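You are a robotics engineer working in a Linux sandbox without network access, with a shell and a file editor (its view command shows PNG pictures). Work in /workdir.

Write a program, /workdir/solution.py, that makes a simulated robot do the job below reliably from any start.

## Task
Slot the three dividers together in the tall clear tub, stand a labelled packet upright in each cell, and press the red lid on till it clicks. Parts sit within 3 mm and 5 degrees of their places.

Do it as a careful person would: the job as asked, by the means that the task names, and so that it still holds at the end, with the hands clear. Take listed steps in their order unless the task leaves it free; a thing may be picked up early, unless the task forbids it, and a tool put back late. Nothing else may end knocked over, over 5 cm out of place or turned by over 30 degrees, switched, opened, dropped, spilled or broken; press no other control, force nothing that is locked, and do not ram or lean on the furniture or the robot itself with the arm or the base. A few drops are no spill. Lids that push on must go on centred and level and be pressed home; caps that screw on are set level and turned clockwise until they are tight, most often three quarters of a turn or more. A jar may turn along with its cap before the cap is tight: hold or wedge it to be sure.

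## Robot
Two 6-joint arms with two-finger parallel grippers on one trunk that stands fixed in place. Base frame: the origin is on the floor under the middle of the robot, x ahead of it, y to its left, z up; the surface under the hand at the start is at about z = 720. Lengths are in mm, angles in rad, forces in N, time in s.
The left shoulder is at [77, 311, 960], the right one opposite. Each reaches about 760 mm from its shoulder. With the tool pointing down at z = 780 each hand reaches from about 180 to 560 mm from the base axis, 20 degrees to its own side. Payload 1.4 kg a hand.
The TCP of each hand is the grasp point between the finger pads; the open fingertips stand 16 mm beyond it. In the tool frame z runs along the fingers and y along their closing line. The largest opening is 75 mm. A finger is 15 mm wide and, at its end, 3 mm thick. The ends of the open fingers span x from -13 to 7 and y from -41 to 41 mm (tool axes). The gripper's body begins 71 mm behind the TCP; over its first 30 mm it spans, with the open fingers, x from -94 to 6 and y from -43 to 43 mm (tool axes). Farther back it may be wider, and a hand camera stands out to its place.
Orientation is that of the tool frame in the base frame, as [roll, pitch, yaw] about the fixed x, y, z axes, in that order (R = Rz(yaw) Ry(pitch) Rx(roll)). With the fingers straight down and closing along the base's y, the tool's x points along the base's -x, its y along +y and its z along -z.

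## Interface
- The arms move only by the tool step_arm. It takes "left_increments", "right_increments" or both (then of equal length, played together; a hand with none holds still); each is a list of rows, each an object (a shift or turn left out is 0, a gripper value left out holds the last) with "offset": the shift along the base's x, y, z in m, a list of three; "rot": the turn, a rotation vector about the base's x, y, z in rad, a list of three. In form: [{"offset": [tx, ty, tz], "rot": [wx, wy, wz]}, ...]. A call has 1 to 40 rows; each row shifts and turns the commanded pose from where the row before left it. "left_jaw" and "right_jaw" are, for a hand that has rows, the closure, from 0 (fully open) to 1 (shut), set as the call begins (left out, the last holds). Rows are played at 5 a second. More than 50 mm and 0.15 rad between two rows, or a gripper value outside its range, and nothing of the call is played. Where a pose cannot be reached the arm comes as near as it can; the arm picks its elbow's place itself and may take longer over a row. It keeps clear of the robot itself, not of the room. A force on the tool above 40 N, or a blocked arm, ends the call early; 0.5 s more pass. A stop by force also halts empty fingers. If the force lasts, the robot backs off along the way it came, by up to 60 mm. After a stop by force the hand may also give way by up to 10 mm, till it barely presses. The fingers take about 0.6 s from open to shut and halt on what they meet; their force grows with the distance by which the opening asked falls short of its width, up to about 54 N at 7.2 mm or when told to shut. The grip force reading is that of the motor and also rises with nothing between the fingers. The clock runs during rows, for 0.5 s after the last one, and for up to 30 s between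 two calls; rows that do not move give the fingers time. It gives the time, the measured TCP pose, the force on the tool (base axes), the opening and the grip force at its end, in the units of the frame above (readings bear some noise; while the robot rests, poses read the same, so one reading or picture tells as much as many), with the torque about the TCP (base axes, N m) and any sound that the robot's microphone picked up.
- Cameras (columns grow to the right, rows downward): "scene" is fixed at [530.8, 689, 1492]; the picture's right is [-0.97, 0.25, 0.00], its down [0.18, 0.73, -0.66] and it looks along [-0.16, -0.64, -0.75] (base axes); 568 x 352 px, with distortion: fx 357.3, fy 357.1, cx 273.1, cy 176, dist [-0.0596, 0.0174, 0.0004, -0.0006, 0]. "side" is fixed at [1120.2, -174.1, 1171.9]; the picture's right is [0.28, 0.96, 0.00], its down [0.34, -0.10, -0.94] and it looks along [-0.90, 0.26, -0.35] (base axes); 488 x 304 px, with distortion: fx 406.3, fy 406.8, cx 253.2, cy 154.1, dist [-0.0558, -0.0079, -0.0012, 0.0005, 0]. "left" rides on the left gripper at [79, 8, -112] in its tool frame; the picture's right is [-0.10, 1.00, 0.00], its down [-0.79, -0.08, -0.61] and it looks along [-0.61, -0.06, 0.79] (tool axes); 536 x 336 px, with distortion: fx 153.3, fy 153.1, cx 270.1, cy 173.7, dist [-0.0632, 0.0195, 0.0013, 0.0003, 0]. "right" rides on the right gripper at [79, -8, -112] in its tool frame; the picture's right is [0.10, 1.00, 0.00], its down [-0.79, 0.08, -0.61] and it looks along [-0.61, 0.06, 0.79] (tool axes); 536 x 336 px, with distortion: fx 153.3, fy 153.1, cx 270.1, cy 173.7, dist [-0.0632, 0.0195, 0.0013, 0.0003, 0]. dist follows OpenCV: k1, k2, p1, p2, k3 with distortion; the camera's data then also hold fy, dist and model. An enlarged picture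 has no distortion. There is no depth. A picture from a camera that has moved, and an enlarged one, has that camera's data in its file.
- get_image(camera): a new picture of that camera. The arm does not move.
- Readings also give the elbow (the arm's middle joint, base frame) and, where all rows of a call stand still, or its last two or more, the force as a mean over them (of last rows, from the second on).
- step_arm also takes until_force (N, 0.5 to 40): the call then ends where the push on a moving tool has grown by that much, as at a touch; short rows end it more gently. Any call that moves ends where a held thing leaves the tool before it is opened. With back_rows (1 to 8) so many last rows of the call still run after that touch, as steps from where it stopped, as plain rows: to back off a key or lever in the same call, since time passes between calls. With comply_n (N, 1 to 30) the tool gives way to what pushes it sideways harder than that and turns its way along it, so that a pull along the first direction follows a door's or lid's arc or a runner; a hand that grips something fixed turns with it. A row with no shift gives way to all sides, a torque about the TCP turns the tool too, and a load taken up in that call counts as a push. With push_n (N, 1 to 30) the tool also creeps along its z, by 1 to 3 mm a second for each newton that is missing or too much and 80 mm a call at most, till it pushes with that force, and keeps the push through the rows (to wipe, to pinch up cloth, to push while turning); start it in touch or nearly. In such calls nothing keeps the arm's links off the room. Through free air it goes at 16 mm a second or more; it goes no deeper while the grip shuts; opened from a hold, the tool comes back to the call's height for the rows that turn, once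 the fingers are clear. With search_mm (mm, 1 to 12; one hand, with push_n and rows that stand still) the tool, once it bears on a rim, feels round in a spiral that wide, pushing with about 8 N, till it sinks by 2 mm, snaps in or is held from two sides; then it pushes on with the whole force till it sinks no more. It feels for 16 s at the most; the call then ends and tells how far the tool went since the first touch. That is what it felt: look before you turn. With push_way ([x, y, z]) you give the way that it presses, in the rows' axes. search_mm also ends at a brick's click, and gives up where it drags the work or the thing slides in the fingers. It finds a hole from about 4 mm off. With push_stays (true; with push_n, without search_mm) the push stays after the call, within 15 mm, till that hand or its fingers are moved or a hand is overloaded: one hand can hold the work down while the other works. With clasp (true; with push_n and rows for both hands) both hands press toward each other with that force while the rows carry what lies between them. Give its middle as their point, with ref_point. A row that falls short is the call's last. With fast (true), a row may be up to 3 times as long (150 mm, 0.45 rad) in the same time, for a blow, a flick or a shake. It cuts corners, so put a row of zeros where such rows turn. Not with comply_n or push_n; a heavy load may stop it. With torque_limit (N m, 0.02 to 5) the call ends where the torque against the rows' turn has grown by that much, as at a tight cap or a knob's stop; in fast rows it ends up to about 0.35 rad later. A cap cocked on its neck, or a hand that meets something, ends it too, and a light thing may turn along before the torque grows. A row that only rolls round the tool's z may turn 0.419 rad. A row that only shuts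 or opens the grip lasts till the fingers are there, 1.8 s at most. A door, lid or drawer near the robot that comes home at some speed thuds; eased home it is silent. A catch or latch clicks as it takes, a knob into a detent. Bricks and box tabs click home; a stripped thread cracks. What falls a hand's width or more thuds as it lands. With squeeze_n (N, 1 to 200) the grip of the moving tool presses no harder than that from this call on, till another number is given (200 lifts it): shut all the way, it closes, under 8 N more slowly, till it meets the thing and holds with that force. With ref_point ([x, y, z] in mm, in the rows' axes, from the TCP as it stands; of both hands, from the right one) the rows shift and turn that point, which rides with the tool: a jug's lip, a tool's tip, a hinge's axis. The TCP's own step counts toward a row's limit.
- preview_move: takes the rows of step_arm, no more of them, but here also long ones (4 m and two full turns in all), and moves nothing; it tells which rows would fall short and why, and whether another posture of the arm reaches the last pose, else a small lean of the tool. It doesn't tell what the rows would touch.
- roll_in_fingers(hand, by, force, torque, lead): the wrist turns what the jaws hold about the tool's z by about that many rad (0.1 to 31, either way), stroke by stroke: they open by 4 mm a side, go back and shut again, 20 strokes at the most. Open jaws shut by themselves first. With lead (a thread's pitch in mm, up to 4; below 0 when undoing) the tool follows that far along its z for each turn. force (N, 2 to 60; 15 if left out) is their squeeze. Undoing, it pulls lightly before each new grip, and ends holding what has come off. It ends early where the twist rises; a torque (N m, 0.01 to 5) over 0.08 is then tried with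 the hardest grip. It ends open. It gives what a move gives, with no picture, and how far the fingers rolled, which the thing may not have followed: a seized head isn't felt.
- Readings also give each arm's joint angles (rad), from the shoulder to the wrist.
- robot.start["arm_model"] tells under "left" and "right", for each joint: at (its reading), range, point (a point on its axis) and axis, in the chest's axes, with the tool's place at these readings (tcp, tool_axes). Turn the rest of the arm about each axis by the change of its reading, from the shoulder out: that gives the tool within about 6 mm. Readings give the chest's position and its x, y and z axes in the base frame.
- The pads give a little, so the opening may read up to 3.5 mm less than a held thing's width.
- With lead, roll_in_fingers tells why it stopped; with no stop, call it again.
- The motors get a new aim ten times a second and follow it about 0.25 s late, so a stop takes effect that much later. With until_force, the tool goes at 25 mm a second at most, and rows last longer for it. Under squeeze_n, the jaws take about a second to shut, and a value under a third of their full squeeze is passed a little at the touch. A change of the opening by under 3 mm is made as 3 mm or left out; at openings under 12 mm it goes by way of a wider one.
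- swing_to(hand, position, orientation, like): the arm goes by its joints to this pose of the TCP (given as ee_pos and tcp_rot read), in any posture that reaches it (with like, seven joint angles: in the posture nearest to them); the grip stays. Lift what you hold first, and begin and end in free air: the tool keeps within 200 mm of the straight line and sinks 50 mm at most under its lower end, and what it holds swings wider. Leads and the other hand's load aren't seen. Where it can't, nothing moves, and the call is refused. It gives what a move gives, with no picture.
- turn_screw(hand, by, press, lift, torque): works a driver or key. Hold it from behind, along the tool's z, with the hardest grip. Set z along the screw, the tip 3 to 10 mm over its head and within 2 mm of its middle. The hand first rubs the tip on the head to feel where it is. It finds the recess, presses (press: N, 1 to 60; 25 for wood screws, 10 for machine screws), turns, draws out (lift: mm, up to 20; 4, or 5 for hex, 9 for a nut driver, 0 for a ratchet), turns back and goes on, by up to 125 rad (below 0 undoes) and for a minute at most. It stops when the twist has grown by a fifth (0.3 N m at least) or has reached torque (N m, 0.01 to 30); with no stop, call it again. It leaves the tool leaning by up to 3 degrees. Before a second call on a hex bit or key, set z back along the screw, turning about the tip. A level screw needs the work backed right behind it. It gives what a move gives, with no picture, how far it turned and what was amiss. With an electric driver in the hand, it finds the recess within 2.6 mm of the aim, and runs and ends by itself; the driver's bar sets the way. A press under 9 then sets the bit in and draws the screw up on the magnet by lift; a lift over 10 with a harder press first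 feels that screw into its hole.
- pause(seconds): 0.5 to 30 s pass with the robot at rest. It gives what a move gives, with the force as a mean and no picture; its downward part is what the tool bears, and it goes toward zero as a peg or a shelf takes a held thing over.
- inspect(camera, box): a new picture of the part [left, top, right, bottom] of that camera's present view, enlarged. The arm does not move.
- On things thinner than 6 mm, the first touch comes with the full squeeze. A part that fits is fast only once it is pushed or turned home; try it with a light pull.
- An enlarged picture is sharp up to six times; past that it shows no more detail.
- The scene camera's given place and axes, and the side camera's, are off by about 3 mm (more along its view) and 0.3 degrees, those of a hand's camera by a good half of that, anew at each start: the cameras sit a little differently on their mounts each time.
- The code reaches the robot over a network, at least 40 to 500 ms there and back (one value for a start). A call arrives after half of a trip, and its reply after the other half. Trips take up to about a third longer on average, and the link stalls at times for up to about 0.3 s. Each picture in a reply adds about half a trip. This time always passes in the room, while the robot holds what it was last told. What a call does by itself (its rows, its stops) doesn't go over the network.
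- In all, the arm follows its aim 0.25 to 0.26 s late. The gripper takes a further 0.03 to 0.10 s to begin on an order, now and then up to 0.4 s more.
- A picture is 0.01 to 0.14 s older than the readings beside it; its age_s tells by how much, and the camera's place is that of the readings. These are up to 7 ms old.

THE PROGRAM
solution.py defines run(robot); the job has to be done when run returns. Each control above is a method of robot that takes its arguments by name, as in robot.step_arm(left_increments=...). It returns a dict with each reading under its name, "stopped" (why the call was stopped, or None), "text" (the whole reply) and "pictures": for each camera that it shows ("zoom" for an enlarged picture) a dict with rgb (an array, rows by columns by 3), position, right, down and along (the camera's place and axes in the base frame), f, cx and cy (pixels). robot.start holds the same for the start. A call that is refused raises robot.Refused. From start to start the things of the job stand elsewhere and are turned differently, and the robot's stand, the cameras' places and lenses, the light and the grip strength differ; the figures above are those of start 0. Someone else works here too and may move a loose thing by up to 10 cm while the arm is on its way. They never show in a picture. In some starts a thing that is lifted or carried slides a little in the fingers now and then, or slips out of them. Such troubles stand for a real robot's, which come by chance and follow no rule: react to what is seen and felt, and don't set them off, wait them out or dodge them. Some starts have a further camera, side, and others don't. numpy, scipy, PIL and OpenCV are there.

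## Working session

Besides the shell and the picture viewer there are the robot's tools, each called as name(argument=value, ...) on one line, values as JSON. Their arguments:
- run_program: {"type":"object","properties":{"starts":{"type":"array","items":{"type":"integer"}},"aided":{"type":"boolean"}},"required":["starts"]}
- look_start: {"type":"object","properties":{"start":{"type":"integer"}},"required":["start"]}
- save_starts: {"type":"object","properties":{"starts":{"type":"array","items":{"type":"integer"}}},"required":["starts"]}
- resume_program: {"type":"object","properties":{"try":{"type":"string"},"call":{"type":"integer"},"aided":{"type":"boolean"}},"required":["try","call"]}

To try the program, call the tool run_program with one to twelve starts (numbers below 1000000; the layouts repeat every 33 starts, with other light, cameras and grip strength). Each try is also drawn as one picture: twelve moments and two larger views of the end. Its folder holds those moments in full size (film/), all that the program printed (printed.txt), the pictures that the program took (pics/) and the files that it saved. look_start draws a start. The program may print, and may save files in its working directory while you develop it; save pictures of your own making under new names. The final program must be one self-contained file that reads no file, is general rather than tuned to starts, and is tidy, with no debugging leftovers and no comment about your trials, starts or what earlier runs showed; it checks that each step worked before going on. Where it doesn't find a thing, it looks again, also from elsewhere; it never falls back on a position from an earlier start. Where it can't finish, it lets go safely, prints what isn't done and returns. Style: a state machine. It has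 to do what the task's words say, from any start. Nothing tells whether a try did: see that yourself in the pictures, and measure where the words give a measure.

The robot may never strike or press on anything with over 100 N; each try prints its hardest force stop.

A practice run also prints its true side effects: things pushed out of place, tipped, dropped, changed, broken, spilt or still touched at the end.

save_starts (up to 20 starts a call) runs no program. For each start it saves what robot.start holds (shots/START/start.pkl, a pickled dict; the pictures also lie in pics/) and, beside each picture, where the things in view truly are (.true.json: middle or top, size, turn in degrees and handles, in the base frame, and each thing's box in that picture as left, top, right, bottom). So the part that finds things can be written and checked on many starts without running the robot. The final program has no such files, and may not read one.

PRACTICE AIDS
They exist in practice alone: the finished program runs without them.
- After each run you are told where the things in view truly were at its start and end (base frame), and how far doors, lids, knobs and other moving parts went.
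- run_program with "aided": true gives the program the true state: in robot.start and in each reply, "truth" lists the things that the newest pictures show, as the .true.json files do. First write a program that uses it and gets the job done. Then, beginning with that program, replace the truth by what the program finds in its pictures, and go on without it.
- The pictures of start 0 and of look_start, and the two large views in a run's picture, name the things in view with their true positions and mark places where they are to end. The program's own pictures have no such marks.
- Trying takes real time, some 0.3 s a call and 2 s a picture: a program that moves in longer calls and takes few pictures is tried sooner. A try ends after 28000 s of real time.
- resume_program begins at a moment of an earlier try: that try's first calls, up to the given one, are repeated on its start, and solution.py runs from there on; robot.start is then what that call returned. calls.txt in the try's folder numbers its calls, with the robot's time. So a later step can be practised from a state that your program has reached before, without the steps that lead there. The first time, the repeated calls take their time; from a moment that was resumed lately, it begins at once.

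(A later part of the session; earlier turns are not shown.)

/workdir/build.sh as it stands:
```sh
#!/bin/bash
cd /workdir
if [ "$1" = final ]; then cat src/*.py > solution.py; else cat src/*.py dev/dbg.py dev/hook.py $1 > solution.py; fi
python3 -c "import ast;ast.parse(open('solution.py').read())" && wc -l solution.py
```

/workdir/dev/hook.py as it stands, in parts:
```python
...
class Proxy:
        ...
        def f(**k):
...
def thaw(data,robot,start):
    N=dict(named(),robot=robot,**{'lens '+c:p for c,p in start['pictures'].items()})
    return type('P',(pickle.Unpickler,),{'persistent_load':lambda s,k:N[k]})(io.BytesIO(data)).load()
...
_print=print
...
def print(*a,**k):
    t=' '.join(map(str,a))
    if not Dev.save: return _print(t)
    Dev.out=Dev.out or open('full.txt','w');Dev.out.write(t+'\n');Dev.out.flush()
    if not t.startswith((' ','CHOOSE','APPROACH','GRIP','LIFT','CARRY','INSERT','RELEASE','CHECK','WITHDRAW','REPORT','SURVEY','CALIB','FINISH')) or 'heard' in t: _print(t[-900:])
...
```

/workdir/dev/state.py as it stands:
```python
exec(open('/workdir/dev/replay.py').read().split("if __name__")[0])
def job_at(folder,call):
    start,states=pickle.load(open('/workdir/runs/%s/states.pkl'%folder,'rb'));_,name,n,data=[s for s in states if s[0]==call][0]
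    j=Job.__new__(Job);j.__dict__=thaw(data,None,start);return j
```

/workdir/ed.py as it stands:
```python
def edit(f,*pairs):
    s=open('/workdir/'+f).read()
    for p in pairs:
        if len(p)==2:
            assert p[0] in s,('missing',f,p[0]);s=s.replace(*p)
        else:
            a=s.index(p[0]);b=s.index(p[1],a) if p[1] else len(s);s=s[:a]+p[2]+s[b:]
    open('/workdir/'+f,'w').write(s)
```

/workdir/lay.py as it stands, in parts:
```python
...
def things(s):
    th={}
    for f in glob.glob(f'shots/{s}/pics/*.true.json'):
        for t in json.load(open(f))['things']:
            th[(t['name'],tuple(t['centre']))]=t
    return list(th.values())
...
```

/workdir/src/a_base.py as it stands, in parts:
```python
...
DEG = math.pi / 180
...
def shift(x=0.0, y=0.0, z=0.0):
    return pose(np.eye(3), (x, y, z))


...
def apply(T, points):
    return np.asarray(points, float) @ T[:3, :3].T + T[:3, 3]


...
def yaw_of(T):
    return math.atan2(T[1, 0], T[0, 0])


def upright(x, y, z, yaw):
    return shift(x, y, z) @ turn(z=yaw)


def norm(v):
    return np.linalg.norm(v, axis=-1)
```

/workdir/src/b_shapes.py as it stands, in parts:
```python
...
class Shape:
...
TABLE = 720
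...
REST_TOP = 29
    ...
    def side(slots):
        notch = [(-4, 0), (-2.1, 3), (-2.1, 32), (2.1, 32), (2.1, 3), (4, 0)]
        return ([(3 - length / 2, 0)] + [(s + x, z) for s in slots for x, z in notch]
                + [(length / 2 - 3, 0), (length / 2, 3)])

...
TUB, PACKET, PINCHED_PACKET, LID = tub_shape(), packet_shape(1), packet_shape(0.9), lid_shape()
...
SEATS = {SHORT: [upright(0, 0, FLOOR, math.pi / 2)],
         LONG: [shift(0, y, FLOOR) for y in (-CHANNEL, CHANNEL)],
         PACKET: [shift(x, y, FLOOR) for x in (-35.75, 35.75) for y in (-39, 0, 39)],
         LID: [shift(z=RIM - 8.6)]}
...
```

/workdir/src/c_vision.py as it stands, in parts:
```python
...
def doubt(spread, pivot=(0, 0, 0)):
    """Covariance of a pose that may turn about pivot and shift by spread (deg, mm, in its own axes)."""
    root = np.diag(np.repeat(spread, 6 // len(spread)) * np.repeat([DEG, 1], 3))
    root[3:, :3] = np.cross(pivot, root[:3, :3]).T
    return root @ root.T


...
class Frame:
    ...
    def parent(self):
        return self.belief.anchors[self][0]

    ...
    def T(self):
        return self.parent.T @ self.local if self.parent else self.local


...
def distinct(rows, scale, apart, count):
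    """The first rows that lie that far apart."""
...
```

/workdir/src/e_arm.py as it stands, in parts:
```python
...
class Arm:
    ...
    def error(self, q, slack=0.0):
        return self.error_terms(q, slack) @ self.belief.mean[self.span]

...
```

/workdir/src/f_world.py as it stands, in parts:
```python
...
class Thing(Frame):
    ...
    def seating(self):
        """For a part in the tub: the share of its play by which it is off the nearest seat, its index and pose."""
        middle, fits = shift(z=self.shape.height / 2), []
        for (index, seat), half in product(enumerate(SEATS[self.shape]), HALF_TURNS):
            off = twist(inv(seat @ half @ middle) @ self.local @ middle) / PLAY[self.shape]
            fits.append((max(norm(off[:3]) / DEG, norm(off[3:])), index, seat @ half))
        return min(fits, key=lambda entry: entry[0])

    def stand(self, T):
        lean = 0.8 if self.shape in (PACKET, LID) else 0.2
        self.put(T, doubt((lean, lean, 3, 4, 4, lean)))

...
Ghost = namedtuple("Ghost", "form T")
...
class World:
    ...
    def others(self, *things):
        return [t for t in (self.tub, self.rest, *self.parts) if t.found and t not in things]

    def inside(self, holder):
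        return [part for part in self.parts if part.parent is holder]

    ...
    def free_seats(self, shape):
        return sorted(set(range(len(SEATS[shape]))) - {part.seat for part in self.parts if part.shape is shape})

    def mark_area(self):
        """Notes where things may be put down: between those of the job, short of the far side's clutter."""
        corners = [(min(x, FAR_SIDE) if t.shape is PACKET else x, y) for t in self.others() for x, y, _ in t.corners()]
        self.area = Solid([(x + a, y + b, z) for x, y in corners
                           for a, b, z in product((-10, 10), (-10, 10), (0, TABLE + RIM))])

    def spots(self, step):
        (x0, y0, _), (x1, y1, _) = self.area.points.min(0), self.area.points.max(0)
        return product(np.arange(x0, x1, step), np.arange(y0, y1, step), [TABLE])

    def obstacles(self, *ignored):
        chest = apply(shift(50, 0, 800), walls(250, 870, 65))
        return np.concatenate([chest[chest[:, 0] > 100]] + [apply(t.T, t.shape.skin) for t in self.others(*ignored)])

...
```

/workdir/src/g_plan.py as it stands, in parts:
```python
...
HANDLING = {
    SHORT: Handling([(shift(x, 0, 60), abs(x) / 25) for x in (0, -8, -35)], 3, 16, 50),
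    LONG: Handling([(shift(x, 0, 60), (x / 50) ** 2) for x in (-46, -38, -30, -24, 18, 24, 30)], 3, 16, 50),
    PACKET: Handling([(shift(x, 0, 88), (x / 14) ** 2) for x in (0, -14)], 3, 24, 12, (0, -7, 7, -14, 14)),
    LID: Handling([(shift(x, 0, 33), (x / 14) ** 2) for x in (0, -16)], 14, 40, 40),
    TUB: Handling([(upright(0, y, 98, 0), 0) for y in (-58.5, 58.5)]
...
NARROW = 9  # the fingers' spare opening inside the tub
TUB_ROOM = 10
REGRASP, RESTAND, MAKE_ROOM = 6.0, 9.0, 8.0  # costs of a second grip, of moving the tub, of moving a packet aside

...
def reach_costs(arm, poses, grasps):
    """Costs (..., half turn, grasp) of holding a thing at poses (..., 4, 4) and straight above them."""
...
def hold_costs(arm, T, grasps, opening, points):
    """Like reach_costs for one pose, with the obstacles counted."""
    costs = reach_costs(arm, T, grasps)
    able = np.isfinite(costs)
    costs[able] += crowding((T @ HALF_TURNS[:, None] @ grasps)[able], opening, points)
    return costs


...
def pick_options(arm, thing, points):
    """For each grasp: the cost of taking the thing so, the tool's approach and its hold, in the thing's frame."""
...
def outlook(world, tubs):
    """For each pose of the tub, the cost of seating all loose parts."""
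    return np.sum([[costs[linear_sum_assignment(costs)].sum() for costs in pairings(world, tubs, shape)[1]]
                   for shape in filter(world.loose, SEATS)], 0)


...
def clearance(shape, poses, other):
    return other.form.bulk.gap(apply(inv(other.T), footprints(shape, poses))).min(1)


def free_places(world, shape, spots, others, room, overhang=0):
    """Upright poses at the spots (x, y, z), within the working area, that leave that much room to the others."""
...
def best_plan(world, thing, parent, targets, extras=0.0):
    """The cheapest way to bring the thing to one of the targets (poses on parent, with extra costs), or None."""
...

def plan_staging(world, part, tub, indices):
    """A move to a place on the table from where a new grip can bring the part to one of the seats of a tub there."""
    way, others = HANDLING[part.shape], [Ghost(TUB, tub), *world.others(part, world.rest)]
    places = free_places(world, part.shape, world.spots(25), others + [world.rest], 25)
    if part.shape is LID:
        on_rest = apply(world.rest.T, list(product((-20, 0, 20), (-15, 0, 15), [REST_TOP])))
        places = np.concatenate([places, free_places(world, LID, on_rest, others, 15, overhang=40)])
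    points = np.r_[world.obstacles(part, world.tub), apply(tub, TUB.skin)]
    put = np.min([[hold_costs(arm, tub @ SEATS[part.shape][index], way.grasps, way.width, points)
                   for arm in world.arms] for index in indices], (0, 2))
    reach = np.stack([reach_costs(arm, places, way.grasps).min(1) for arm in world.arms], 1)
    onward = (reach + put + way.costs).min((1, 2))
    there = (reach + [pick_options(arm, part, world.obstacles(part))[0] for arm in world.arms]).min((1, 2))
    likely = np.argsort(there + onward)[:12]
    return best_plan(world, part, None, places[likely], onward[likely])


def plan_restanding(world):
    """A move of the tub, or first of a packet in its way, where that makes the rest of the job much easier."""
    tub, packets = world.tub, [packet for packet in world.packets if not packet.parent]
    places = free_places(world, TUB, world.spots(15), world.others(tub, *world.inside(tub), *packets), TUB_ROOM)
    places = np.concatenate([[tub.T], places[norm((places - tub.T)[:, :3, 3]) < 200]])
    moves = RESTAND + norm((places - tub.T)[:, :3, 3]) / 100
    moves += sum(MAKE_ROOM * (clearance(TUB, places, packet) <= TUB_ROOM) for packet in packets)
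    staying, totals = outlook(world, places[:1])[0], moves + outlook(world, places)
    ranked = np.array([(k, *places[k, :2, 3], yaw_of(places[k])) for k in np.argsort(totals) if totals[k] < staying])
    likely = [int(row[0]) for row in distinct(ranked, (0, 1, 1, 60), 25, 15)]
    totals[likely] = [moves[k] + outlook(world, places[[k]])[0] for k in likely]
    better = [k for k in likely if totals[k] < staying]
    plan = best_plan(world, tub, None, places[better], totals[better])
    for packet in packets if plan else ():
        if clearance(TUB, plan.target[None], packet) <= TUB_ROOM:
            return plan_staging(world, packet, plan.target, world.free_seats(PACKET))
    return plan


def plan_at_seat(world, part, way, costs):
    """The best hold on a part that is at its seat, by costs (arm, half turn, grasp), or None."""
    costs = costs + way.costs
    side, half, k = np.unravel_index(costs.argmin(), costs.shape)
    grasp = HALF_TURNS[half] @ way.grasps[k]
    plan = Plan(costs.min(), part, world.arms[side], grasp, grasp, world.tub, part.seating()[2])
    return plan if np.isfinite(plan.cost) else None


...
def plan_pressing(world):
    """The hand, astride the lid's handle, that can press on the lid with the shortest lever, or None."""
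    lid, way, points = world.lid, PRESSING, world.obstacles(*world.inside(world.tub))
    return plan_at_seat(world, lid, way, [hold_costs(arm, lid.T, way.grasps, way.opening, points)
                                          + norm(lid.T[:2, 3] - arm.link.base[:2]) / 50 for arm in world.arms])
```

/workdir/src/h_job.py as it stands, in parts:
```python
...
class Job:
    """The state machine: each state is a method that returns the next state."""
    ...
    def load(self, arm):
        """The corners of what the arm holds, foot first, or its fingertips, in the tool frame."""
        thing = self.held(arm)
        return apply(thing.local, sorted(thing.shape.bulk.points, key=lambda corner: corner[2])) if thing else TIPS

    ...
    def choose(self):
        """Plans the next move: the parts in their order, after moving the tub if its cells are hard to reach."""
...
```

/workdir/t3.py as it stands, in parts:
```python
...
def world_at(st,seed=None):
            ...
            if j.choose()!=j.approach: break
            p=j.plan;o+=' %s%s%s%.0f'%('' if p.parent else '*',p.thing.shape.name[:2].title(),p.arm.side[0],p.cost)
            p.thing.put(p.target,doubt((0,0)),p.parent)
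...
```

```bash
cd /workdir && for s in 243 144 177; do grep "^[A-Z]" runs/036_start$s/full.txt | grep "CHOOSE\|APPROACH\|ABANDON" | cut -c1-150; done; cat > t17.py <<'EOF'
import os;os.environ['OMP_NUM_THREADS']=os.environ['OPENBLAS_NUM_THREADS']='1'
exec(open('dev/state.py').read())
for d in sys.argv[1:]:
    start,S=pickle.load(open('runs/'+d+'/states.pkl','rb'));s=[s for s in S if s[1]=='choose'][0]
    j=Job.__new__(Job);j.__dict__=thaw(s[3],None,start);world=w=j.world
    tub, packets = world.tub, [packet for packet in world.packets if not packet.parent]
    _print(d,'tub',tub.T[:3,3],[ (a.side,a.parent.T[:3,3],a.error(a.q)/DEG) for a in w.arms])
    for a in w.arms:
        c=pick_options(a,tub,w.obstacles(tub))[0].reshape(4,-1);r=reach_costs(a,tub.T,HANDLING[TUB].grasps).min(0).reshape(4,-1);_print('  take',a.side,c.min(1),'reach',r.min(1))
    places = free_places(world, TUB, world.spots(15), world.others(tub, *world.inside(tub), *packets), TUB_ROOM)
    places = np.concatenate([[tub.T], places[norm((places - tub.T)[:, :3, 3]) < 200]])
    moves = RESTAND + norm((places - tub.T)[:, :3, 3]) / 100
    moves += sum(MAKE_ROOM * (clearance(TUB, places, packet) <= TUB_ROOM) for packet in packets)
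    staying, totals = outlook(world, places[:1])[0], moves + outlook(world, places)
    ranked = np.array([(k, *places[k, :2, 3], yaw_of(places[k])) for k in np.argsort(totals) if totals[k] < staying])
    likely = [int(row[0]) for row in distinct(ranked, (0, 1, 1, 60), 25, 15)];t0=totals.copy()
    totals[likely] = [moves[k] + outlook(world, places[[k]])[0] for k in likely]
    _print('  staying',staying,len(places),len(ranked))
    for k in likely:
        p=best_plan(world,tub,None,places[[k]],0)
        _print('   ',places[k,:2,3].round(),round(yaw_of(places[k])/DEG),'moves %.1f first %.1f second %.1f'%(moves[k],t0[k],totals[k]),'plan',p and round(p.cost,1),[(lambda q:q and round(q.cost,1))(plan_staging(world,x,places[k],world.free_seats(PACKET))) for x in packets if clearance(TUB,places[[k]],x)<=TUB_ROOM] if p else '')
EOF
python3 t17.py 036_start243 036_start144 036_start177 033_start111
```

```text
CHOOSE c64 130s
APPROACH c64 151s short divider left cost 2.1 at [526. 152.] grasp [ 0.  0. 60.] tilt 35 to [0. 0. 4.]
CHOOSE c112 273s
ABANDON c112 289s
CHOOSE c64 121s
APPROACH c64 142s short divider left cost 2.0 at [524. 154.] grasp [ 0.  0. 60.] tilt 35 to [0. 0. 4.]
CHOOSE c113 255s
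APPROACH c113 255s long divider left cost 5.0 at [523. 182.] grasp [-24.   0.  60.] tilt 40 to [ 0. 20.  4.]
CHOOSE c167 378s
ABANDON c167 391s
CHOOSE c64 133s
APPROACH c64 154s short divider left cost 2.3 at [529. 153.] grasp [ 0.  0. 60.] tilt 35 to [0. 0. 4.]
CHOOSE c108 264s
ABANDON c108 279s
036_start243 tub [549.4  -14.97 719.71] [('right', array([26.68, -6.9 , -5.11]), array([-0.15,  0.3 ,  0.34,  2.22, -1.02,  3.19])), ('left', array([30.9 , -4.11, -3.32]), array([-0.12,  0.67,  0.5 ,  3.54,  0.92, -0.67]))]
  take right [7.22 0.65  inf 1.02] reach [2.13 0.   2.   0.  ]
  take left [2.28 3.19 1.52 4.45] reach [0.23 2.22 0.   0.  ]
  staying 233.50924213196916 431 375
    [536.  35.] 0 moves 9.5 first 24.5 second 26.6 plan 4.2 []
    [491. -25.] 165 moves 17.6 first 27.2 second 33.8 plan 2.8 [None]
    [506. -10.] 0 moves 17.4 first 27.7 second 29.4 plan 2.0 [None]
    [476. -25.] 30 moves 17.7 first 27.9 second 29.1 plan 0.7 [None]
    [506.  20.] 165 moves 17.6 first 28.4 second 127.1 plan 2.9 [np.float64(0.4)]
    [476. -25.] 75 moves 17.7 first 28.6 second 32.5 plan 1.0 [None]
    [491. -55.] 165 moves 17.7 first 29.1 second 126.4 plan 1.6 [None]
    [521.  20.] 15 moves 17.5 first 30.0 second 36.4 plan 2.1 [np.float64(0.6)]
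    [521.   5.] 105 moves 9.4 first 30.2 second 30.8 plan 1.0 []
    [461.   5.] 15 moves 25.9 first 30.3 second 129.5 plan 0.7 [None, None]
    [446.   5.] 90 moves 26.1 first 30.4 second 39.1 plan 0.7 [None, None]
    [461.  35.] 0 moves 26.0 first 30.5 second 139.0 plan 2.5 [None, None]
    [506. -40.] 0 moves 17.5 first 30.5 second 31.4 plan 1.0 [None]
    [461. -25.] 0 moves 25.9 first 30.8 second 30.9 plan 0.7 [None, None]
    [446. -25.] 90 moves 26.0 first 30.9 second 32.9 plan 0.7 [None, None]
036_start144 tub [547.91 -12.29 719.78] [('right', array([28.77, -6.3 , -6.01]), array([-0.04,  0.51,  0.37,  2.06, -1.02,  2.9 ])), ('left', array([28.09, -0.68, -4.19]), array([-0.23,  0.64,  0.41,  3.6 ,  0.85, -0.61]))]
  take right [7.2  0.65  inf 1.02] reach [2.11 0.   2.   0.  ]
  take left [2.27 3.19 1.52 4.45] reach [0.07 1.77 0.   0.  ]
  staying 138.4442094052104 429 320
    [534.  39.] 0 moves 9.5 first 24.3 second 27.4 plan 3.9 []
    [489. -21.] 165 moves 17.6 first 26.7 second 33.7 plan 2.8 [None]
    [504.  -6.] 0 moves 17.4 first 27.0 second 29.2 plan 2.1 [None]
    [474. -21.] 30 moves 17.7 first 27.1 second 28.0 plan 0.7 [None]
    [519.   9.] 120 moves 9.4 first 27.5 second 29.0 plan 1.4 []
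    [474. -21.] 75 moves 17.7 first 28.1 second 31.9 plan 1.0 [None]
    [504.   9.] 165 moves 17.5 first 28.2 second 126.7 plan 3.0 [None]
    [489. -51.] 165 moves 17.7 first 28.4 second 126.0 plan 1.7 [None]
    [519.  24.] 15 moves 17.5 first 29.3 second 35.8 plan 2.2 [np.float64(0.6)]
    [504. -36.] 0 moves 17.5 first 29.4 second 30.7 plan 1.1 [None]
    [459.  24.] 0 moves 26.0 first 30.1 second 137.3 plan 2.0 [None, None]
    [444.  -6.] 90 moves 26.0 first 30.1 second 129.1 plan 0.7 [None, None]
    [444.  24.] 90 moves 26.1 first 30.4 second 36.8 plan 0.7 [None, None]
    [459. -21.] 0 moves 25.9 first 30.5 second 30.9 plan 0.7 [None, None]
    [489. -21.] 120 moves 17.6 first 31.2 second 40.0 plan 1.0 [None]
036_start177 tub [553.21 -13.35 719.72] [('right', array([28.16, -6.36, -2.17]), array([-0.01,  0.47,  0.56,  1.7 , -0.98,  2.79])), ('left', array([32.45, -4.44, -3.99]), array([-0.5 ,  0.66,  0.43,  3.5 ,  0.91, -0.44]))]
  take right [ inf 0.94  inf 1.02] reach [inf  0.  2.  0.]
  take left [2.32 3.15 1.52 4.45] reach [0.35 2.2  0.   0.  ]
  staying 235.9496728244678 420 365
    [540.  38.] 0 moves 9.5 first 25.0 second 27.9 plan 4.3 []
    [495. -22.] 165 moves 17.6 first 27.9 second 34.7 plan 3.0 [None]
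    [480. -22.] 30 moves 17.7 first 28.3 second 29.3 plan 0.9 [None]
    [510. -22.] 0 moves 17.4 first 28.6 second 29.9 plan 1.9 [None]
    [510.  23.] 165 moves 17.6 first 29.3 second 127.9 plan 3.0 [np.float64(0.5)]
    [480. -22.] 75 moves 17.7 first 29.8 second 33.3 plan 1.0 [None]
    [465.   8.] 15 moves 25.9 first 30.5 second 129.7 plan 0.9 [None, None]
    [495. -52.] 165 moves 17.7 first 30.5 second 127.6 plan 2.0 [None]
    [465.  38.] 0 moves 26.0 first 30.6 second 139.8 plan 2.5 [None, None]
    [450.   8.] 90 moves 26.1 first 30.8 second 39.1 plan 0.9 [None, None]
    [525.  23.] 15 moves 17.5 first 31.0 second 37.3 plan 2.4 [np.float64(0.8)]
    [465. -22.] 0 moves 25.9 first 31.2 second 31.7 plan 1.0 [None, None]
    [450. -22.] 90 moves 26.0 first 31.3 second 33.8 plan 0.9 [None, None]
    [525.   8.] 105 moves 9.4 first 31.3 second 31.7 plan 1.0 []
    [480.  23.] 165 moves 25.8 first 32.4 second 133.2 plan 2.5 [None, None]
033_start111 tub [543.18 -18.2  719.8 ] [('right', array([ 23.22, -11.46,  -7.39]), array([ 0.02,  0.37,  0.15,  2.41, -0.96,  2.86])), ('left', array([23.55, -5.85, -3.66]), array([-0.07,  0.6 ,  0.2 ,  3.84,  0.88, -0.45]))]
  take right [7.09 0.52 5.95 0.97] reach [2. 0. 2. 0.]
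  take left [2.26 3.08 1.52 4.45] reach [0.02 1.44 0.   0.  ]
  staying 40.338542875994364 436 205
    [528.  15.] 15 moves 9.4 first 24.3 second 24.4 plan 2.2 []
    [483. -30.] 15 moves 17.6 first 25.9 second 35.7 plan 0.5 [None]
    [483. -30.] 165 moves 17.6 first 26.3 second 29.4 plan 2.3 [None]
    [498. -15.] 0 moves 17.5 first 26.4 second 28.7 plan 1.9 [None]
    [498.   0.] 165 moves 17.5 first 26.9 second 125.4 plan 3.0 [None]
    [468. -30.] 75 moves 17.8 first 27.3 second 31.6 plan 1.0 [None]
    [513.   0.] 105 moves 9.4 first 27.8 second 29.0 plan 0.6 []
    [513.  30.] 0 moves 17.6 first 27.8 second 126.3 plan 3.6 [np.float64(0.2)]
    [483. -60.] 165 moves 17.7 first 28.1 second 125.9 plan 1.0 [None]
    [498. -45.] 0 moves 17.5 first 28.5 second 29.8 plan 1.0 [None]
    [498.   0.] 30 moves 17.5 first 29.1 second 29.5 plan 0.5 [None]
    [483.   0.] 75 moves 17.6 first 29.6 second 126.7 plan 0.5 [None]
    [453.  15.] 0 moves 26.0 first 29.7 second 41.4 plan 1.2 [None, None]
    [438.   0.] 90 moves 26.1 first 29.7 second 38.8 plan 0.5 [None, None]
    [483. -30.] 120 moves 17.6 first 30.0 second 127.5 plan 1.0 [None]
```

```bash
cd /workdir && nproc; free -g | head -2; cat lay.py | head -20; cat dev/env.py; cat > t18.py <<'EOF'
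import os;os.environ['OMP_NUM_THREADS']=os.environ['OPENBLAS_NUM_THREADS']='1'
exec(open('dev/state.py').read())
start,S=pickle.load(open('runs/036_start243/states.pkl','rb'));s=[s for s in S if s[1]=='choose'][0]
j=Job.__new__(Job);j.__dict__=thaw(s[3],None,start);world=w=j.world
for p in w.packets:
    _print(p.T[:2,3],round(yaw_of(p.T)/DEG),[pick_options(a,p,w.obstacles(p))[0].min().round(1) for a in w.arms],[pick_options(a,p,w.obstacles(p,w.tub))[0].min().round(1) for a in w.arms],[pick_options(a,p,w.obstacles(*w.packets))[0].min().round(1) for a in w.arms])
EOF
python3 t18.py; python3 - <<'EOF'
from lay import things
for st in range(33):
    T=things(st);f=lambda n:[(round(t['centre'][0]),round(t['centre'][1]),round(t.get('yaw',0))) for t in T if t['name']==n]
    print(st,f('tall clear tub'),f('short divider'),f('red tub lid'),max(p[0] for p in f('yellow label packet')))
EOF
```

```text
2
               total        used        free      shared  buff/cache   available
Mem:               3           0           3           0           0           3
import json,pickle,glob,os,numpy as np,cv2
def things(s):
    th={}
    for f in glob.glob(f'shots/{s}/pics/*.true.json'):
        for t in json.load(open(f))['things']:
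            th[(t['name'],tuple(t['centre']))]=t
    return list(th.values())
if __name__=='__main__':
  ims=[]
  for s in range(33):
    im=np.full((200,330,3),255,np.uint8)
    P=lambda x,y:(int(165-y*0.3),int(250-x*0.3))
    for t in things(s):
        if 'size' not in t: continue
        a=np.radians(t.get('yaw',0)); c=t['centre']; sx,sy=t['size'][:2]
        pts=[P(c[0]+np.cos(a)*u*sx/2-np.sin(a)*v*sy/2,c[1]+np.sin(a)*u*sx/2+np.cos(a)*v*sy/2) for u,v in[(1,1),(1,-1),(-1,-1),(-1,1)]]
        n=t['name']
        col=(0,0,255) if 'red' in n else (0,160,200) if 'packet' in n else (255,0,0) if 'tall' in n else (0,128,0) if 'divider' in n else (150,150,150)
        cv2.polylines(im,[np.array(pts)],True,col,1,cv2.LINE_AA)
        if t['name']=='tall clear tub': print(s,t['centre'],t['yaw'],t['size'],t['foot_top_z'],sum('packet' in q['name'] for q in things(s)),set((q['name'],tuple(q['size'])) for q in things(s) if 'packet' in q['name']),[ (q['centre'],q['yaw']) for q in things(s) if 'short' in q['name'] or 'red' in q['name']])
import glob
for f in sorted(glob.glob('/workdir/src/*.py'))+['/workdir/dev/dbg.py']: exec(compile(open(f).read(),f,'exec'))
[ 425.49 -207.01] 168 [np.float64(0.0), np.float64(6.3)] [np.float64(0.0), np.float64(6.3)] [np.float64(0.0), np.float64(6.3)]
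[410.82 131.93] 169 [np.float64(3.1), np.float64(0.0)] [np.float64(3.1), np.float64(0.0)] [np.float64(3.1), np.float64(0.0)]
[ 503.74 -167.96] 43 [np.float64(0.0), np.float64(inf)] [np.float64(0.0), np.float64(inf)] [np.float64(0.0), np.float64(inf)]
[438.47 -27.34] 108 [np.float64(0.2), np.float64(0.2)] [np.float64(0.2), np.float64(0.2)] [np.float64(0.2), np.float64(0.2)]
[410.02  60.03] 78 [np.float64(0.2), np.float64(0.0)] [np.float64(0.2), np.float64(0.0)] [np.float64(0.2), np.float64(0.0)]
[ 426.54 -132.54] 168 [np.float64(0.0), np.float64(2.0)] [np.float64(0.0), np.float64(2.0)] [np.float64(0.0), np.float64(2.0)]
0 [(498, -57, 174)] [(498, 120, -25)] [(495, 341, -157)] 551
1 [(318, -206, -67)] [(371, -33, -7)] [(402, 136, -122)] 519
2 [(432, -92, -88)] [(414, 60, -14)] [(421, 322, 169)] 593
3 [(426, -84, -75)] [(400, 58, 0)] [(403, 269, 33)] 510
4 [(483, -111, -176)] [(513, 35, -15)] [(465, 206, -113)] 524
5 [(423, -42, 0)] [(461, 98, 2)] [(440, 250, 90)] 583
6 [(520, -137, -79)] [(442, 8, -6)] [(536, 209, -20)] 565
7 [(401, -151, 75)] [(441, 13, 1)] [(490, 238, 64)] 527
8 [(521, -98, -97)] [(447, 61, 14)] [(544, 241, 36)] 572
9 [(513, -121, -75)] [(443, 37, 16)] [(453, 242, -30)] 613
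10 [(410, 3, -84)] [(451, 158, -1)] [(524, 306, -82)] 596
11 [(466, -37, -110)] [(437, 122, 0)] [(403, 365, -132)] 472
12 [(549, -18, -101)] [(525, 149, 2)] [(581, 285, -7)] 503
13 [(490, -85, -90)] [(570, 81, 14)] [(500, 275, -19)] 505
14 [(528, -144, -100)] [(523, 37, 22)] [(568, 249, -106)] 565
15 [(440, -85, -90)] [(502, 53, -8)] [(512, 246, 79)] 492
16 [(480, -172, -87)] [(423, 0, -6)] [(477, 174, -170)] 609
17 [(520, -92, -93)] [(415, 55, -3)] [(507, 248, 100)] 562
18 [(467, -73, -106)] [(505, 97, 36)] [(414, 303, -163)] 505
19 [(516, -188, 103)] [(509, -38, 3)] [(514, 118, -71)] 573
20 [(450, -55, -87)] [(527, 119, -34)] [(422, 304, 6)] 523
21 [(397, -93, -99)] [(456, 49, 6)] [(391, 246, 166)] 485
22 [(366, -73, -9)] [(469, 67, -12)] [(485, 280, -68)] 556
23 [(515, -189, -99)] [(476, -49, -3)] [(556, 140, 144)] 606
24 [(411, -79, -90)] [(403, 127, -2)] [(460, 270, 169)] 559
25 [(478, 25, -93)] [(398, 157, -1)] [(477, 401, -174)] 601
26 [(506, -65, -99)] [(466, 111, 2)] [(529, 309, 164)] 576
27 [(543, -210, -83)] [(456, -29, 25)] [(523, 145, -91)] 624
28 [(457, -108, -107)] [(459, 107, -22)] [(481, 275, 152)] 481
29 [(440, -185, -90)] [(424, -45, -7)] [(462, 185, -127)] 479
30 [(576, -39, -81)] [(526, 100, 2)] [(480, 311, 128)] 600
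31 [(486, -95, -92)] [(554, 78, -3)] [(475, 267, 9)] 606
32 [(434, -169, -80)] [(422, 1, -4)] [(397, 150, 171)] 505
```

```bash
cd /workdir && cat >> t18.py <<'EOF'
part=w.packets[3];tub=upright(476,-25,TABLE,30*DEG);indices=range(6)
way, others = HANDLING[part.shape], [Ghost(TUB, tub), *world.others(part, world.rest)]
places = free_places(world, part.shape, world.spots(25), others + [world.rest], 25)
_print(len(places),places[:,:2,3].round().tolist(),w.area.points[w.area.points[:,2]==0][:,:2].round().tolist())
for room in 25,20,15,12:
  for step in 25,15: _print(room,step,len(free_places(world, part.shape, world.spots(step), others + [world.rest], room)))
EOF
python3 t18.py | tail -9
```

```text
0 [] [[605.0, -108.0], [634.0, 35.0], [463.0, -234.0], [442.0, -235.0], [462.0, -235.0], [386.0, -223.0], [376.0, 160.0], [371.0, 115.0], [371.0, 135.0], [500.0, -207.0], [678.0, 331.0], [678.0, 351.0], [677.0, 351.0], [661.0, 204.0], [505.0, 372.0], [525.0, 372.0]]
25 25 0
25 15 1
20 25 1
20 15 5
15 25 2
15 15 16
12 25 10
12 15 26
```

```bash
cd /workdir && python3 - <<'EOF'
from ed import edit
edit('src/g_plan.py',
('def plan_staging','def plan_restanding','''def plan_staging(world, part, tub, indices, room=25):
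    """A move to a place on the table from where a new grip can bring the part to one of the seats of a tub there."""
    way, others = HANDLING[part.shape], [Ghost(TUB, tub), *world.others(part, world.rest)]
    places = free_places(world, part.shape, world.spots(room), others + [world.rest], room)
    if part.shape is LID:
        on_rest = apply(world.rest.T, list(product((-20, 0, 20), (-15, 0, 15), [REST_TOP])))
        places = np.concatenate([places, free_places(world, LID, on_rest, others, 15, overhang=40)])
    points = np.r_[world.obstacles(part, world.tub), apply(tub, TUB.skin)]
    put = np.min([[hold_costs(arm, tub @ SEATS[part.shape][index], way.grasps, way.width, points)
                   for arm in world.arms] for index in indices], (0, 2))
    reach = np.stack([reach_costs(arm, places, way.grasps).min(1) for arm in world.arms], 1)
    onward = (reach + put + way.costs).min((1, 2))
    there = (reach + [pick_options(arm, part, world.obstacles(part))[0] for arm in world.arms]).min((1, 2))
    likely = np.argsort(there + onward)[:12]
    plan = best_plan(world, part, None, places[likely], onward[likely])
    return plan if plan or room == LEAST_ROOM else plan_staging(world, part, tub, indices, LEAST_ROOM)


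'''),
('''    better = [k for k in likely if totals[k] < staying]
''','def plan_at_seat','''    plans = [best_plan(world, tub, None, places[[k]], totals[k]) for k in likely if totals[k] < staying]
    for plan in sorted(filter(None, plans), key=lambda plan: plan.cost):
        aside = [plan_staging(world, packet, plan.target, world.free_seats(PACKET))
                 for packet in packets if clearance(TUB, plan.target[None], packet) <= TUB_ROOM]
        if all(aside):
            return aside[0] if aside else plan
    return None


'''),
('TUB_ROOM = 10\n','TUB_ROOM, LEAST_ROOM = 10, 14  # what is left free round the tub, and round a part, when they are put down\n'))
EOF
sed -n '/^def plan_restanding/,/^def plan_at_seat/p' src/g_plan.py; ./build.sh
cat > t19.py <<'EOF'
"""Monte Carlo of the planner: python3 t19.py seed0 seed1 layouts..."""
import sys;ARG=sys.argv[1:]
exec(open('t3.py').read().split("if __name__")[0])
def jog(rng,mm,deg): return upright(*rng.normal(0,mm,2),0,rng.normal(0,deg)*DEG)
for seed in range(int(ARG[0]),int(ARG[1])):
  for st in list(map(int,ARG[2:])) or range(33):
    j=world_at(st,seed);w=j.world;o='%d %2d'%(seed,st);t0=time.time();rng=np.random.default_rng(seed*77+st)
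    J=float(os.environ.get('J',1));G=shift(*rng.normal(0,3*J,2),0)
    for t in (w.tub,w.rest,w.lid,*w.packets): t.stand(G@t.T@jog(rng,J,J))
    w.mark_area();n=w.arms[1].span.stop;m0=w.belief.mean[:n].copy()
    try:
        for k in range(20):
            if j.choose()!=j.approach: break
            p=j.plan;o+=' %s%s%s%.0f'%('' if p.parent else '*',p.thing.shape.name[:2].title(),p.arm.side[0],p.cost)
            p.thing.put(p.target if p.parent else p.target@jog(rng,1.5,1),doubt((0,0)),p.parent)
            if p.parent: p.thing.seat=p.thing.seating()[1]
            if p.thing in w.dividers:
                v=p.arm.link.base[:2]-w.tub.T[:2,3];w.tub.stand(shift(*(1.5*v/norm(v)),0)@w.tub.T@jog(rng,1.5,0.4))
            w.belief.mean[:n]=m0+0.25*rng.multivariate_normal(np.zeros(n),w.belief.covariance[:n,:n])
        else: o+=' FAIL loop'
        if not plan_pressing(w): o+=' FAIL press'
    except GiveUp as e: o+=' FAIL '+str(e)
    print(o,'%.1fs'%(time.time()-t0),flush=True)
EOF
(python3 t19.py 10 16 > mc1.txt 2>&1 &) ; (python3 t19.py 20 40 12 30 27 31 23 14 > mc2.txt 2>&1 &); sleep 45; cat mc1.txt mc2.txt
```

```text
def plan_restanding(world):
    """A move of the tub, or first of a packet in its way, where that makes the rest of the job much easier."""
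    tub, packets = world.tub, [packet for packet in world.packets if not packet.parent]
    places = free_places(world, TUB, world.spots(15), world.others(tub, *world.inside(tub), *packets), TUB_ROOM)
    places = np.concatenate([[tub.T], places[norm((places - tub.T)[:, :3, 3]) < 200]])
    moves = RESTAND + norm((places - tub.T)[:, :3, 3]) / 100
    moves += sum(MAKE_ROOM * (clearance(TUB, places, packet) <= TUB_ROOM) for packet in packets)
    staying, totals = outlook(world, places[:1])[0], moves + outlook(world, places)
    ranked = np.array([(k, *places[k, :2, 3], yaw_of(places[k])) for k in np.argsort(totals) if totals[k] < staying])
    likely = [int(row[0]) for row in distinct(ranked, (0, 1, 1, 60), 25, 15)]
    totals[likely] = [moves[k] + outlook(world, places[[k]])[0] for k in likely]
    plans = [best_plan(world, tub, None, places[[k]], totals[k]) for k in likely if totals[k] < staying]
    for plan in sorted(filter(None, plans), key=lambda plan: plan.cost):
        aside = [plan_staging(world, packet, plan.target, world.free_seats(PACKET))
                 for packet in packets if clearance(TUB, plan.target[None], packet) <= TUB_ROOM]
        if all(aside):
            return aside[0] if aside else plan
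    return None


def plan_at_seat(world, part, way, costs):
1768 solution.py
10  0 Shl3 Lol1 Lol1 Par0 Par0 Par1 Par1 Par1 Par2 Lil1 8.6s
10  1 Shr0 Lor0 Lor0 Par0 Par0 Par0 Par0 Par0 Par0 Lir1 11.3s
10  2 Shr1 Lor0 Lol0 Par0 Par0 Par0 Par1 Par1 Par2 Lil0 7.0s
10  3 Shr0 Lor0 Lor0 Par0 Par0 Par0 Par0 Par1 Par1 Lil0 9.4s
10  4 Shr3 Lor1 Lol3 Par0 Par0 Par0 Par0 Par0 Par1 Lil4 7.8s
20 12 *Tur29 Shl2 Lol1 Lol2 Par1 Par1 Pal2 Par2 Par3 Pal5 Lil1 22.2s
```

run_program(starts=[243,144,177,210], aided=true)

```text
start 243: the program ran to its end; ended at 1012 s after 618 calls; force stops 0; side effects: none; picture: runs/037_start243/film.png
truly, at the start (base frame, mm): tall clear tub middle [549.0, -18.0, 770.0], turned -101.0 degrees; short divider middle [525.0, 149.0, 766.0], turned 2.0 degrees; long divider middle [524.0, 177.0, 766.0], turned 2.0 degrees; long divider middle [526.0, 121.0, 766.0], turned 2.0 degrees; yellow label packet middle [409.0, 129.0, 764.0], turned 170.0 degrees; yellow label packet middle [426.0, -136.0, 764.0], turned -12.0 degrees; yellow label packet middle [503.0, -172.0, 764.0], turned -136.0 degrees; yellow label packet middle [408.0, 56.0, 764.0], turned -101.0 degrees; yellow label packet middle [425.0, -211.0, 764.0], turned -12.0 degrees; yellow label packet middle [437.0, -31.0, 764.0], turned -72.0 degrees; red tub lid middle [581.0, 285.0, 738.0], turned -7.0 degrees
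truly, at the end (base frame, mm): tall clear tub middle [522.0, 40.0, 770.0], turned 0.0 degrees; short divider middle [523.0, 40.0, 756.0], turned -90.0 degrees; long divider middle [523.0, 20.0, 756.0], turned 0.0 degrees; long divider middle [523.0, 59.0, 756.0], turned 0.0 degrees; yellow label packet middle [558.0, 79.0, 768.0], turned -180.0 degrees; yellow label packet middle [486.0, 1.0, 768.0], turned 0.0 degrees; yellow label packet middle [487.0, 40.0, 768.0], turned -180.0 degrees; yellow label packet middle [487.0, 81.0, 768.0], turned 0.0 degrees; yellow label packet middle [558.0, 1.0, 768.0], turned 0.0 degrees; yellow label packet middle [557.0, 41.0, 768.0], turned 180.0 degrees; red tub lid middle [522.0, 40.0, 827.0], turned 0.0 degrees; divider rest middle [525.0, 149.0, 734.0], turned -88.0 degrees
truly, parts that move: kitchen scale tare button slides from 0 (shut) to 2 (open) mm: -0 at the start, -0 to -0 on the way, -0 at the end
PRESS c601 1098s
   TEXT 609 heard: snap
Done: three dividers and six packets are in the tub, and the lid has clicked home.
END c618 1129s

start 144: the program ran to its end; ended at 1088 s after 766 calls; force stops 0; side effects: none; picture: runs/037_start144/film.png
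truly, at the start (base frame, mm): tall clear tub middle [549.0, -18.0, 770.0], turned -101.0 degrees; short divider middle [525.0, 149.0, 766.0], turned 2.0 degrees; long divider middle [524.0, 177.0, 766.0], turned 2.0 degrees; long divider middle [526.0, 121.0, 766.0], turned 2.0 degrees; yellow label packet middle [409.0, 129.0, 764.0], turned 169.0 degrees; yellow label packet middle [426.0, -136.0, 764.0], turned -12.0 degrees; yellow label packet middle [503.0, -172.0, 764.0], turned -136.0 degrees; yellow label packet middle [408.0, 56.0, 764.0], turned -101.0 degrees; yellow label packet middle [425.0, -211.0, 764.0], turned -12.0 degrees; yellow label packet middle [437.0, -31.0, 764.0], turned -72.0 degrees; red tub lid middle [581.0, 285.0, 738.0], turned -7.0 degrees; divider rest middle [525.0, 149.0, 734.0], turned -88.0 degrees
truly, at the end (base frame, mm): tall clear tub middle [470.0, -18.0, 770.0], turned -150.0 degrees; short divider middle [470.0, -18.0, 756.0], turned -60.0 degrees; long divider middle [460.0, -1.0, 756.0], turned 30.0 degrees; long divider middle [480.0, -35.0, 756.0], turned 30.0 degrees; yellow label packet middle [421.0, 0.0, 768.0], turned -150.0 degrees; yellow label packet middle [502.0, 1.0, 768.0], turned 30.0 degrees; yellow label packet middle [438.0, -35.0, 768.0], turned -150.0 degrees; yellow label packet middle [521.0, -33.0, 768.0], turned -150.0 degrees; yellow label packet middle [458.0, -68.0, 768.0], turned 30.0 degrees; yellow label packet middle [481.0, 33.0, 768.0], turned 30.0 degrees; red tub lid middle [470.0, -18.0, 827.0], turned 30.0 degrees; divider rest middle [525.0, 149.0, 734.0], turned -88.0 degrees
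truly, parts that move: kitchen scale tare button slides from 0 (shut) to 2 (open) mm: -0 at the start, -0 to -0 on the way, -0 at the end
PRESS c745 1198s
   TEXT 757 heard: snap
Done: three dividers and six packets are in the tub, and the lid has clicked home.
END c766 1241s

start 177: the program ran to its end; ended at 1085 s after 646 calls; force stops 0; side effects: none; picture: runs/037_start177/film.png
truly, at the start (base frame, mm): tall clear tub middle [549.0, -18.0, 770.0], turned -101.0 degrees; short divider middle [525.0, 149.0, 766.0], turned 2.0 degrees; long divider middle [524.0, 177.0, 766.0], turned 2.0 degrees; long divider middle [526.0, 121.0, 766.0], turned 2.0 degrees; yellow label packet middle [409.0, 129.0, 764.0], turned 170.0 degrees; yellow label packet middle [426.0, -136.0, 764.0], turned -12.0 degrees; yellow label packet middle [503.0, -172.0, 764.0], turned -136.0 degrees; yellow label packet middle [408.0, 56.0, 764.0], turned -101.0 degrees; yellow label packet middle [425.0, -211.0, 764.0], turned -12.0 degrees; yellow label packet middle [437.0, -31.0, 764.0], turned -72.0 degrees; red tub lid middle [581.0, 285.0, 738.0], turned -7.0 degrees; divider rest middle [525.0, 149.0, 734.0], turned -88.0 degrees
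truly, at the end (base frame, mm): tall clear tub middle [474.0, -26.0, 770.0], turned -150.0 degrees; short divider middle [475.0, -26.0, 756.0], turned -60.0 degrees; long divider middle [465.0, -10.0, 756.0], turned 30.0 degrees; long divider middle [484.0, -44.0, 756.0], turned 30.0 degrees; yellow label packet middle [485.0, 26.0, 768.0], turned -150.0 degrees; yellow label packet middle [504.0, -7.0, 768.0], turned 30.0 degrees; yellow label packet middle [462.0, -77.0, 768.0], turned -151.0 degrees; yellow label packet middle [524.0, -41.0, 768.0], turned -150.0 degrees; yellow label packet middle [443.0, -44.0, 768.0], turned 29.0 degrees; yellow label packet middle [425.0, -10.0, 768.0], turned 30.0 degrees; red tub lid middle [474.0, -26.0, 827.0], turned 30.0 degrees; divider rest middle [525.0, 149.0, 734.0], turned -88.0 degrees
truly, parts that move: kitchen scale tare button slides from 0 (shut) to 2 (open) mm: -0 at the start, -0 to -0 on the way, -0 at the end
PRESS c625 1159s
   TEXT 637 heard: snap
Done: three dividers and six packets are in the tub, and the lid has clicked home.
END c646 1202s

start 210: the program ran to its end; ended at 881 s after 630 calls; force stops 0; side effects: none; picture: runs/037_start210/film.png
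truly, at the start (base frame, mm): tall clear tub middle [549.0, -18.0, 770.0], turned -101.0 degrees; short divider middle [525.0, 149.0, 766.0], turned 2.0 degrees; long divider middle [524.0, 177.0, 766.0], turned 2.0 degrees; long divider middle [526.0, 121.0, 766.0], turned 2.0 degrees; yellow label packet middle [409.0, 129.0, 764.0], turned 169.0 degrees; yellow label packet middle [426.0, -136.0, 764.0], turned -12.0 degrees; yellow label packet middle [503.0, -172.0, 764.0], turned -136.0 degrees; yellow label packet middle [408.0, 56.0, 764.0], turned -101.0 degrees; yellow label packet middle [425.0, -211.0, 764.0], turned -12.0 degrees; yellow label packet middle [437.0, -31.0, 764.0], turned -72.0 degrees; red tub lid middle [581.0, 285.0, 738.0], turned -7.0 degrees; divider rest middle [525.0, 149.0, 734.0], turned -88.0 degrees; small zip bag middle [685.0, 242.0, 722.0]; small zip bag middle [682.0, 132.0, 722.0]; small zip bag middle [685.0, 352.0, 722.0]
truly, at the end (base frame, mm): tall clear tub middle [564.0, 48.0, 770.0], turned 13.0 degrees; short divider middle [564.0, 48.0, 756.0], turned -77.0 degrees; long divider middle [569.0, 29.0, 756.0], turned 14.0 degrees; long divider middle [560.0, 67.0, 756.0], turned 13.0 degrees; yellow label packet middle [590.0, 93.0, 768.0], turned -164.0 degrees; yellow label packet middle [612.0, 21.0, 768.0], turned 16.0 degrees; yellow label packet middle [535.0, 41.0, 768.0], turned -165.0 degrees; yellow label packet middle [516.0, 77.0, 768.0], turned 12.0 degrees; yellow label packet middle [544.0, 1.0, 768.0], turned 17.0 degrees; yellow label packet middle [597.0, 57.0, 768.0], turned 14.0 degrees; red tub lid middle [564.0, 48.0, 827.0], turned 14.0 degrees; divider rest middle [525.0, 151.0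, 734.0], turned -86.0 degrees
truly, parts that move: kitchen scale tare button slides from 0 (shut) to 2 (open) mm: -0 at the start, -0 to -0 on the way, -0 at the end
PRESS c613 1009s
   TEXT 621 heard: snap
Done: three dividers and six packets are in the tub, and the lid has clicked home.
END c630 1040s
```

```bash
cd /workdir && python3 truth.py 037; python3 tl.py runs/037_start210 1.8 | tail -14; python3 tl.py runs/037_start243 1.8 | tail -12;  wc -l mc1.txt mc2.txt; grep FAIL mc1.txt mc2.txt
```

```text
037_start144  2.6 1.5 1.4 1.0 1.7 0.8
037_start177  1.1 2.0 1.4 1.6 0.5 1.2
037_start210  1.2 4.8<<yellow label packet [ 4.5 -1.7] dz 0.0 tilt 0>> 5.7<<yellow label packet [-5.7 -0. ] dz 0.0 tilt 0>> 4.4<<yellow label packet [4.4 0.4] dz 0.0 tilt 0>> 5.6<<yellow label packet [-5.2  2. ] dz 0.0 tilt 0>> 2.1
037_start243  0.4 0.9 0.2 2.2 0.4 1.8
24 mean [-0.32 -0.15] std [2.18 1.15]
196 ['INSERT'] [526.  32.   0.] 
246 ['INSERT'] [524.  32.   0.] 
291 ['INSERT'] [525.  32.   0.] 2:(-1,1)
292 ['INSERT'] [525.  32.   0.] 2:(3,-1)
293 ['INSERT'] [525.  32.   0.] 2:(-0,1)
344 ['INSERT'] [525.  32.   0.] 0:(-0,2) 2:(-0,2)
396 ['INSERT'] [525.  32.   0.] 0:(-1,2) 1:(-2,2) 2:(-0,2)
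398 ['INSERT'] [525.  32.   0.] 0:(-1,2) 1:(-0,1) 2:(-0,2)
453 ['WITHDRAW'] [525.  32.   0.] 0:(-1,2) 1:(-1,2) 2:(-0,2) 5:(-1,0)
497 ['INSERT'] [525.  32.   0.] 0:(-1,2) 1:(-1,2) 2:(-0,2) 3:(-3,0) 5:(-1,0)
499 ['INSERT'] [525.  32.   0.] 0:(-1,2) 1:(-1,2) 2:(-0,2) 3:(-2,2) 5:(-1,0)
505 ['INSERT'] [525.  32.   0.] 0:(-0,2) 1:(-1,2) 2:(-0,2) 3:(-1,0) 5:(-1,0)
534 ['LIFT'] [564.  48.  14.] 0:(6,-2) 1:(6,0) 2:(-4,1) 3:(4,1) 5:(0,-2)
559 ['INSERT'] [564.  48.  14.] 0:(6,-2) 1:(6,0) 2:(-4,1) 3:(4,1) 4:(-2,1) 5:(0,-2)
194 ['INSERT'] [527.  35.   1.] 
235 ['INSERT'] [525.  36.   1.] 
243 ['INSERT'] [522.  38.   1.] 
290 ['INSERT'] [522.  38.   1.] 2:(0,3)
342 ['INSERT'] [522.  38.   1.] 1:(2,1) 2:(0,2)
343 ['INSERT'] [522.  38.   1.] 1:(-1,-1) 2:(0,2)
396 ['WITHDRAW'] [522.  38.   1.] 0:(0,-0) 1:(-0,-0) 2:(0,2)
442 ['INSERT'] [522.  38.   1.] 0:(0,-0) 1:(-0,-0) 2:(0,2) 5:(-2,-1)
443 ['INSERT'] [522.  38.   1.] 0:(0,-0) 1:(-0,-0) 2:(0,2) 5:(-0,0)
494 ['INSERT'] [522.  38.   1.] 0:(-1,-0) 1:(-0,-0) 2:(-1,2) 3:(-0,0) 5:(-1,0)
518 ['GRIP'] [523.  40.   0.] 0:(-0,0) 1:(-0,0) 2:(-0,2) 3:(-1,1) 5:(-1,1)
544 ['INSERT'] [523.  40.   0.] 0:(-0,0) 1:(-0,0) 2:(-0,2) 3:(-1,1) 4:(-2,1) 5:(-1,1)
  94 mc1.txt
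  55 mc2.txt
 149 total
```

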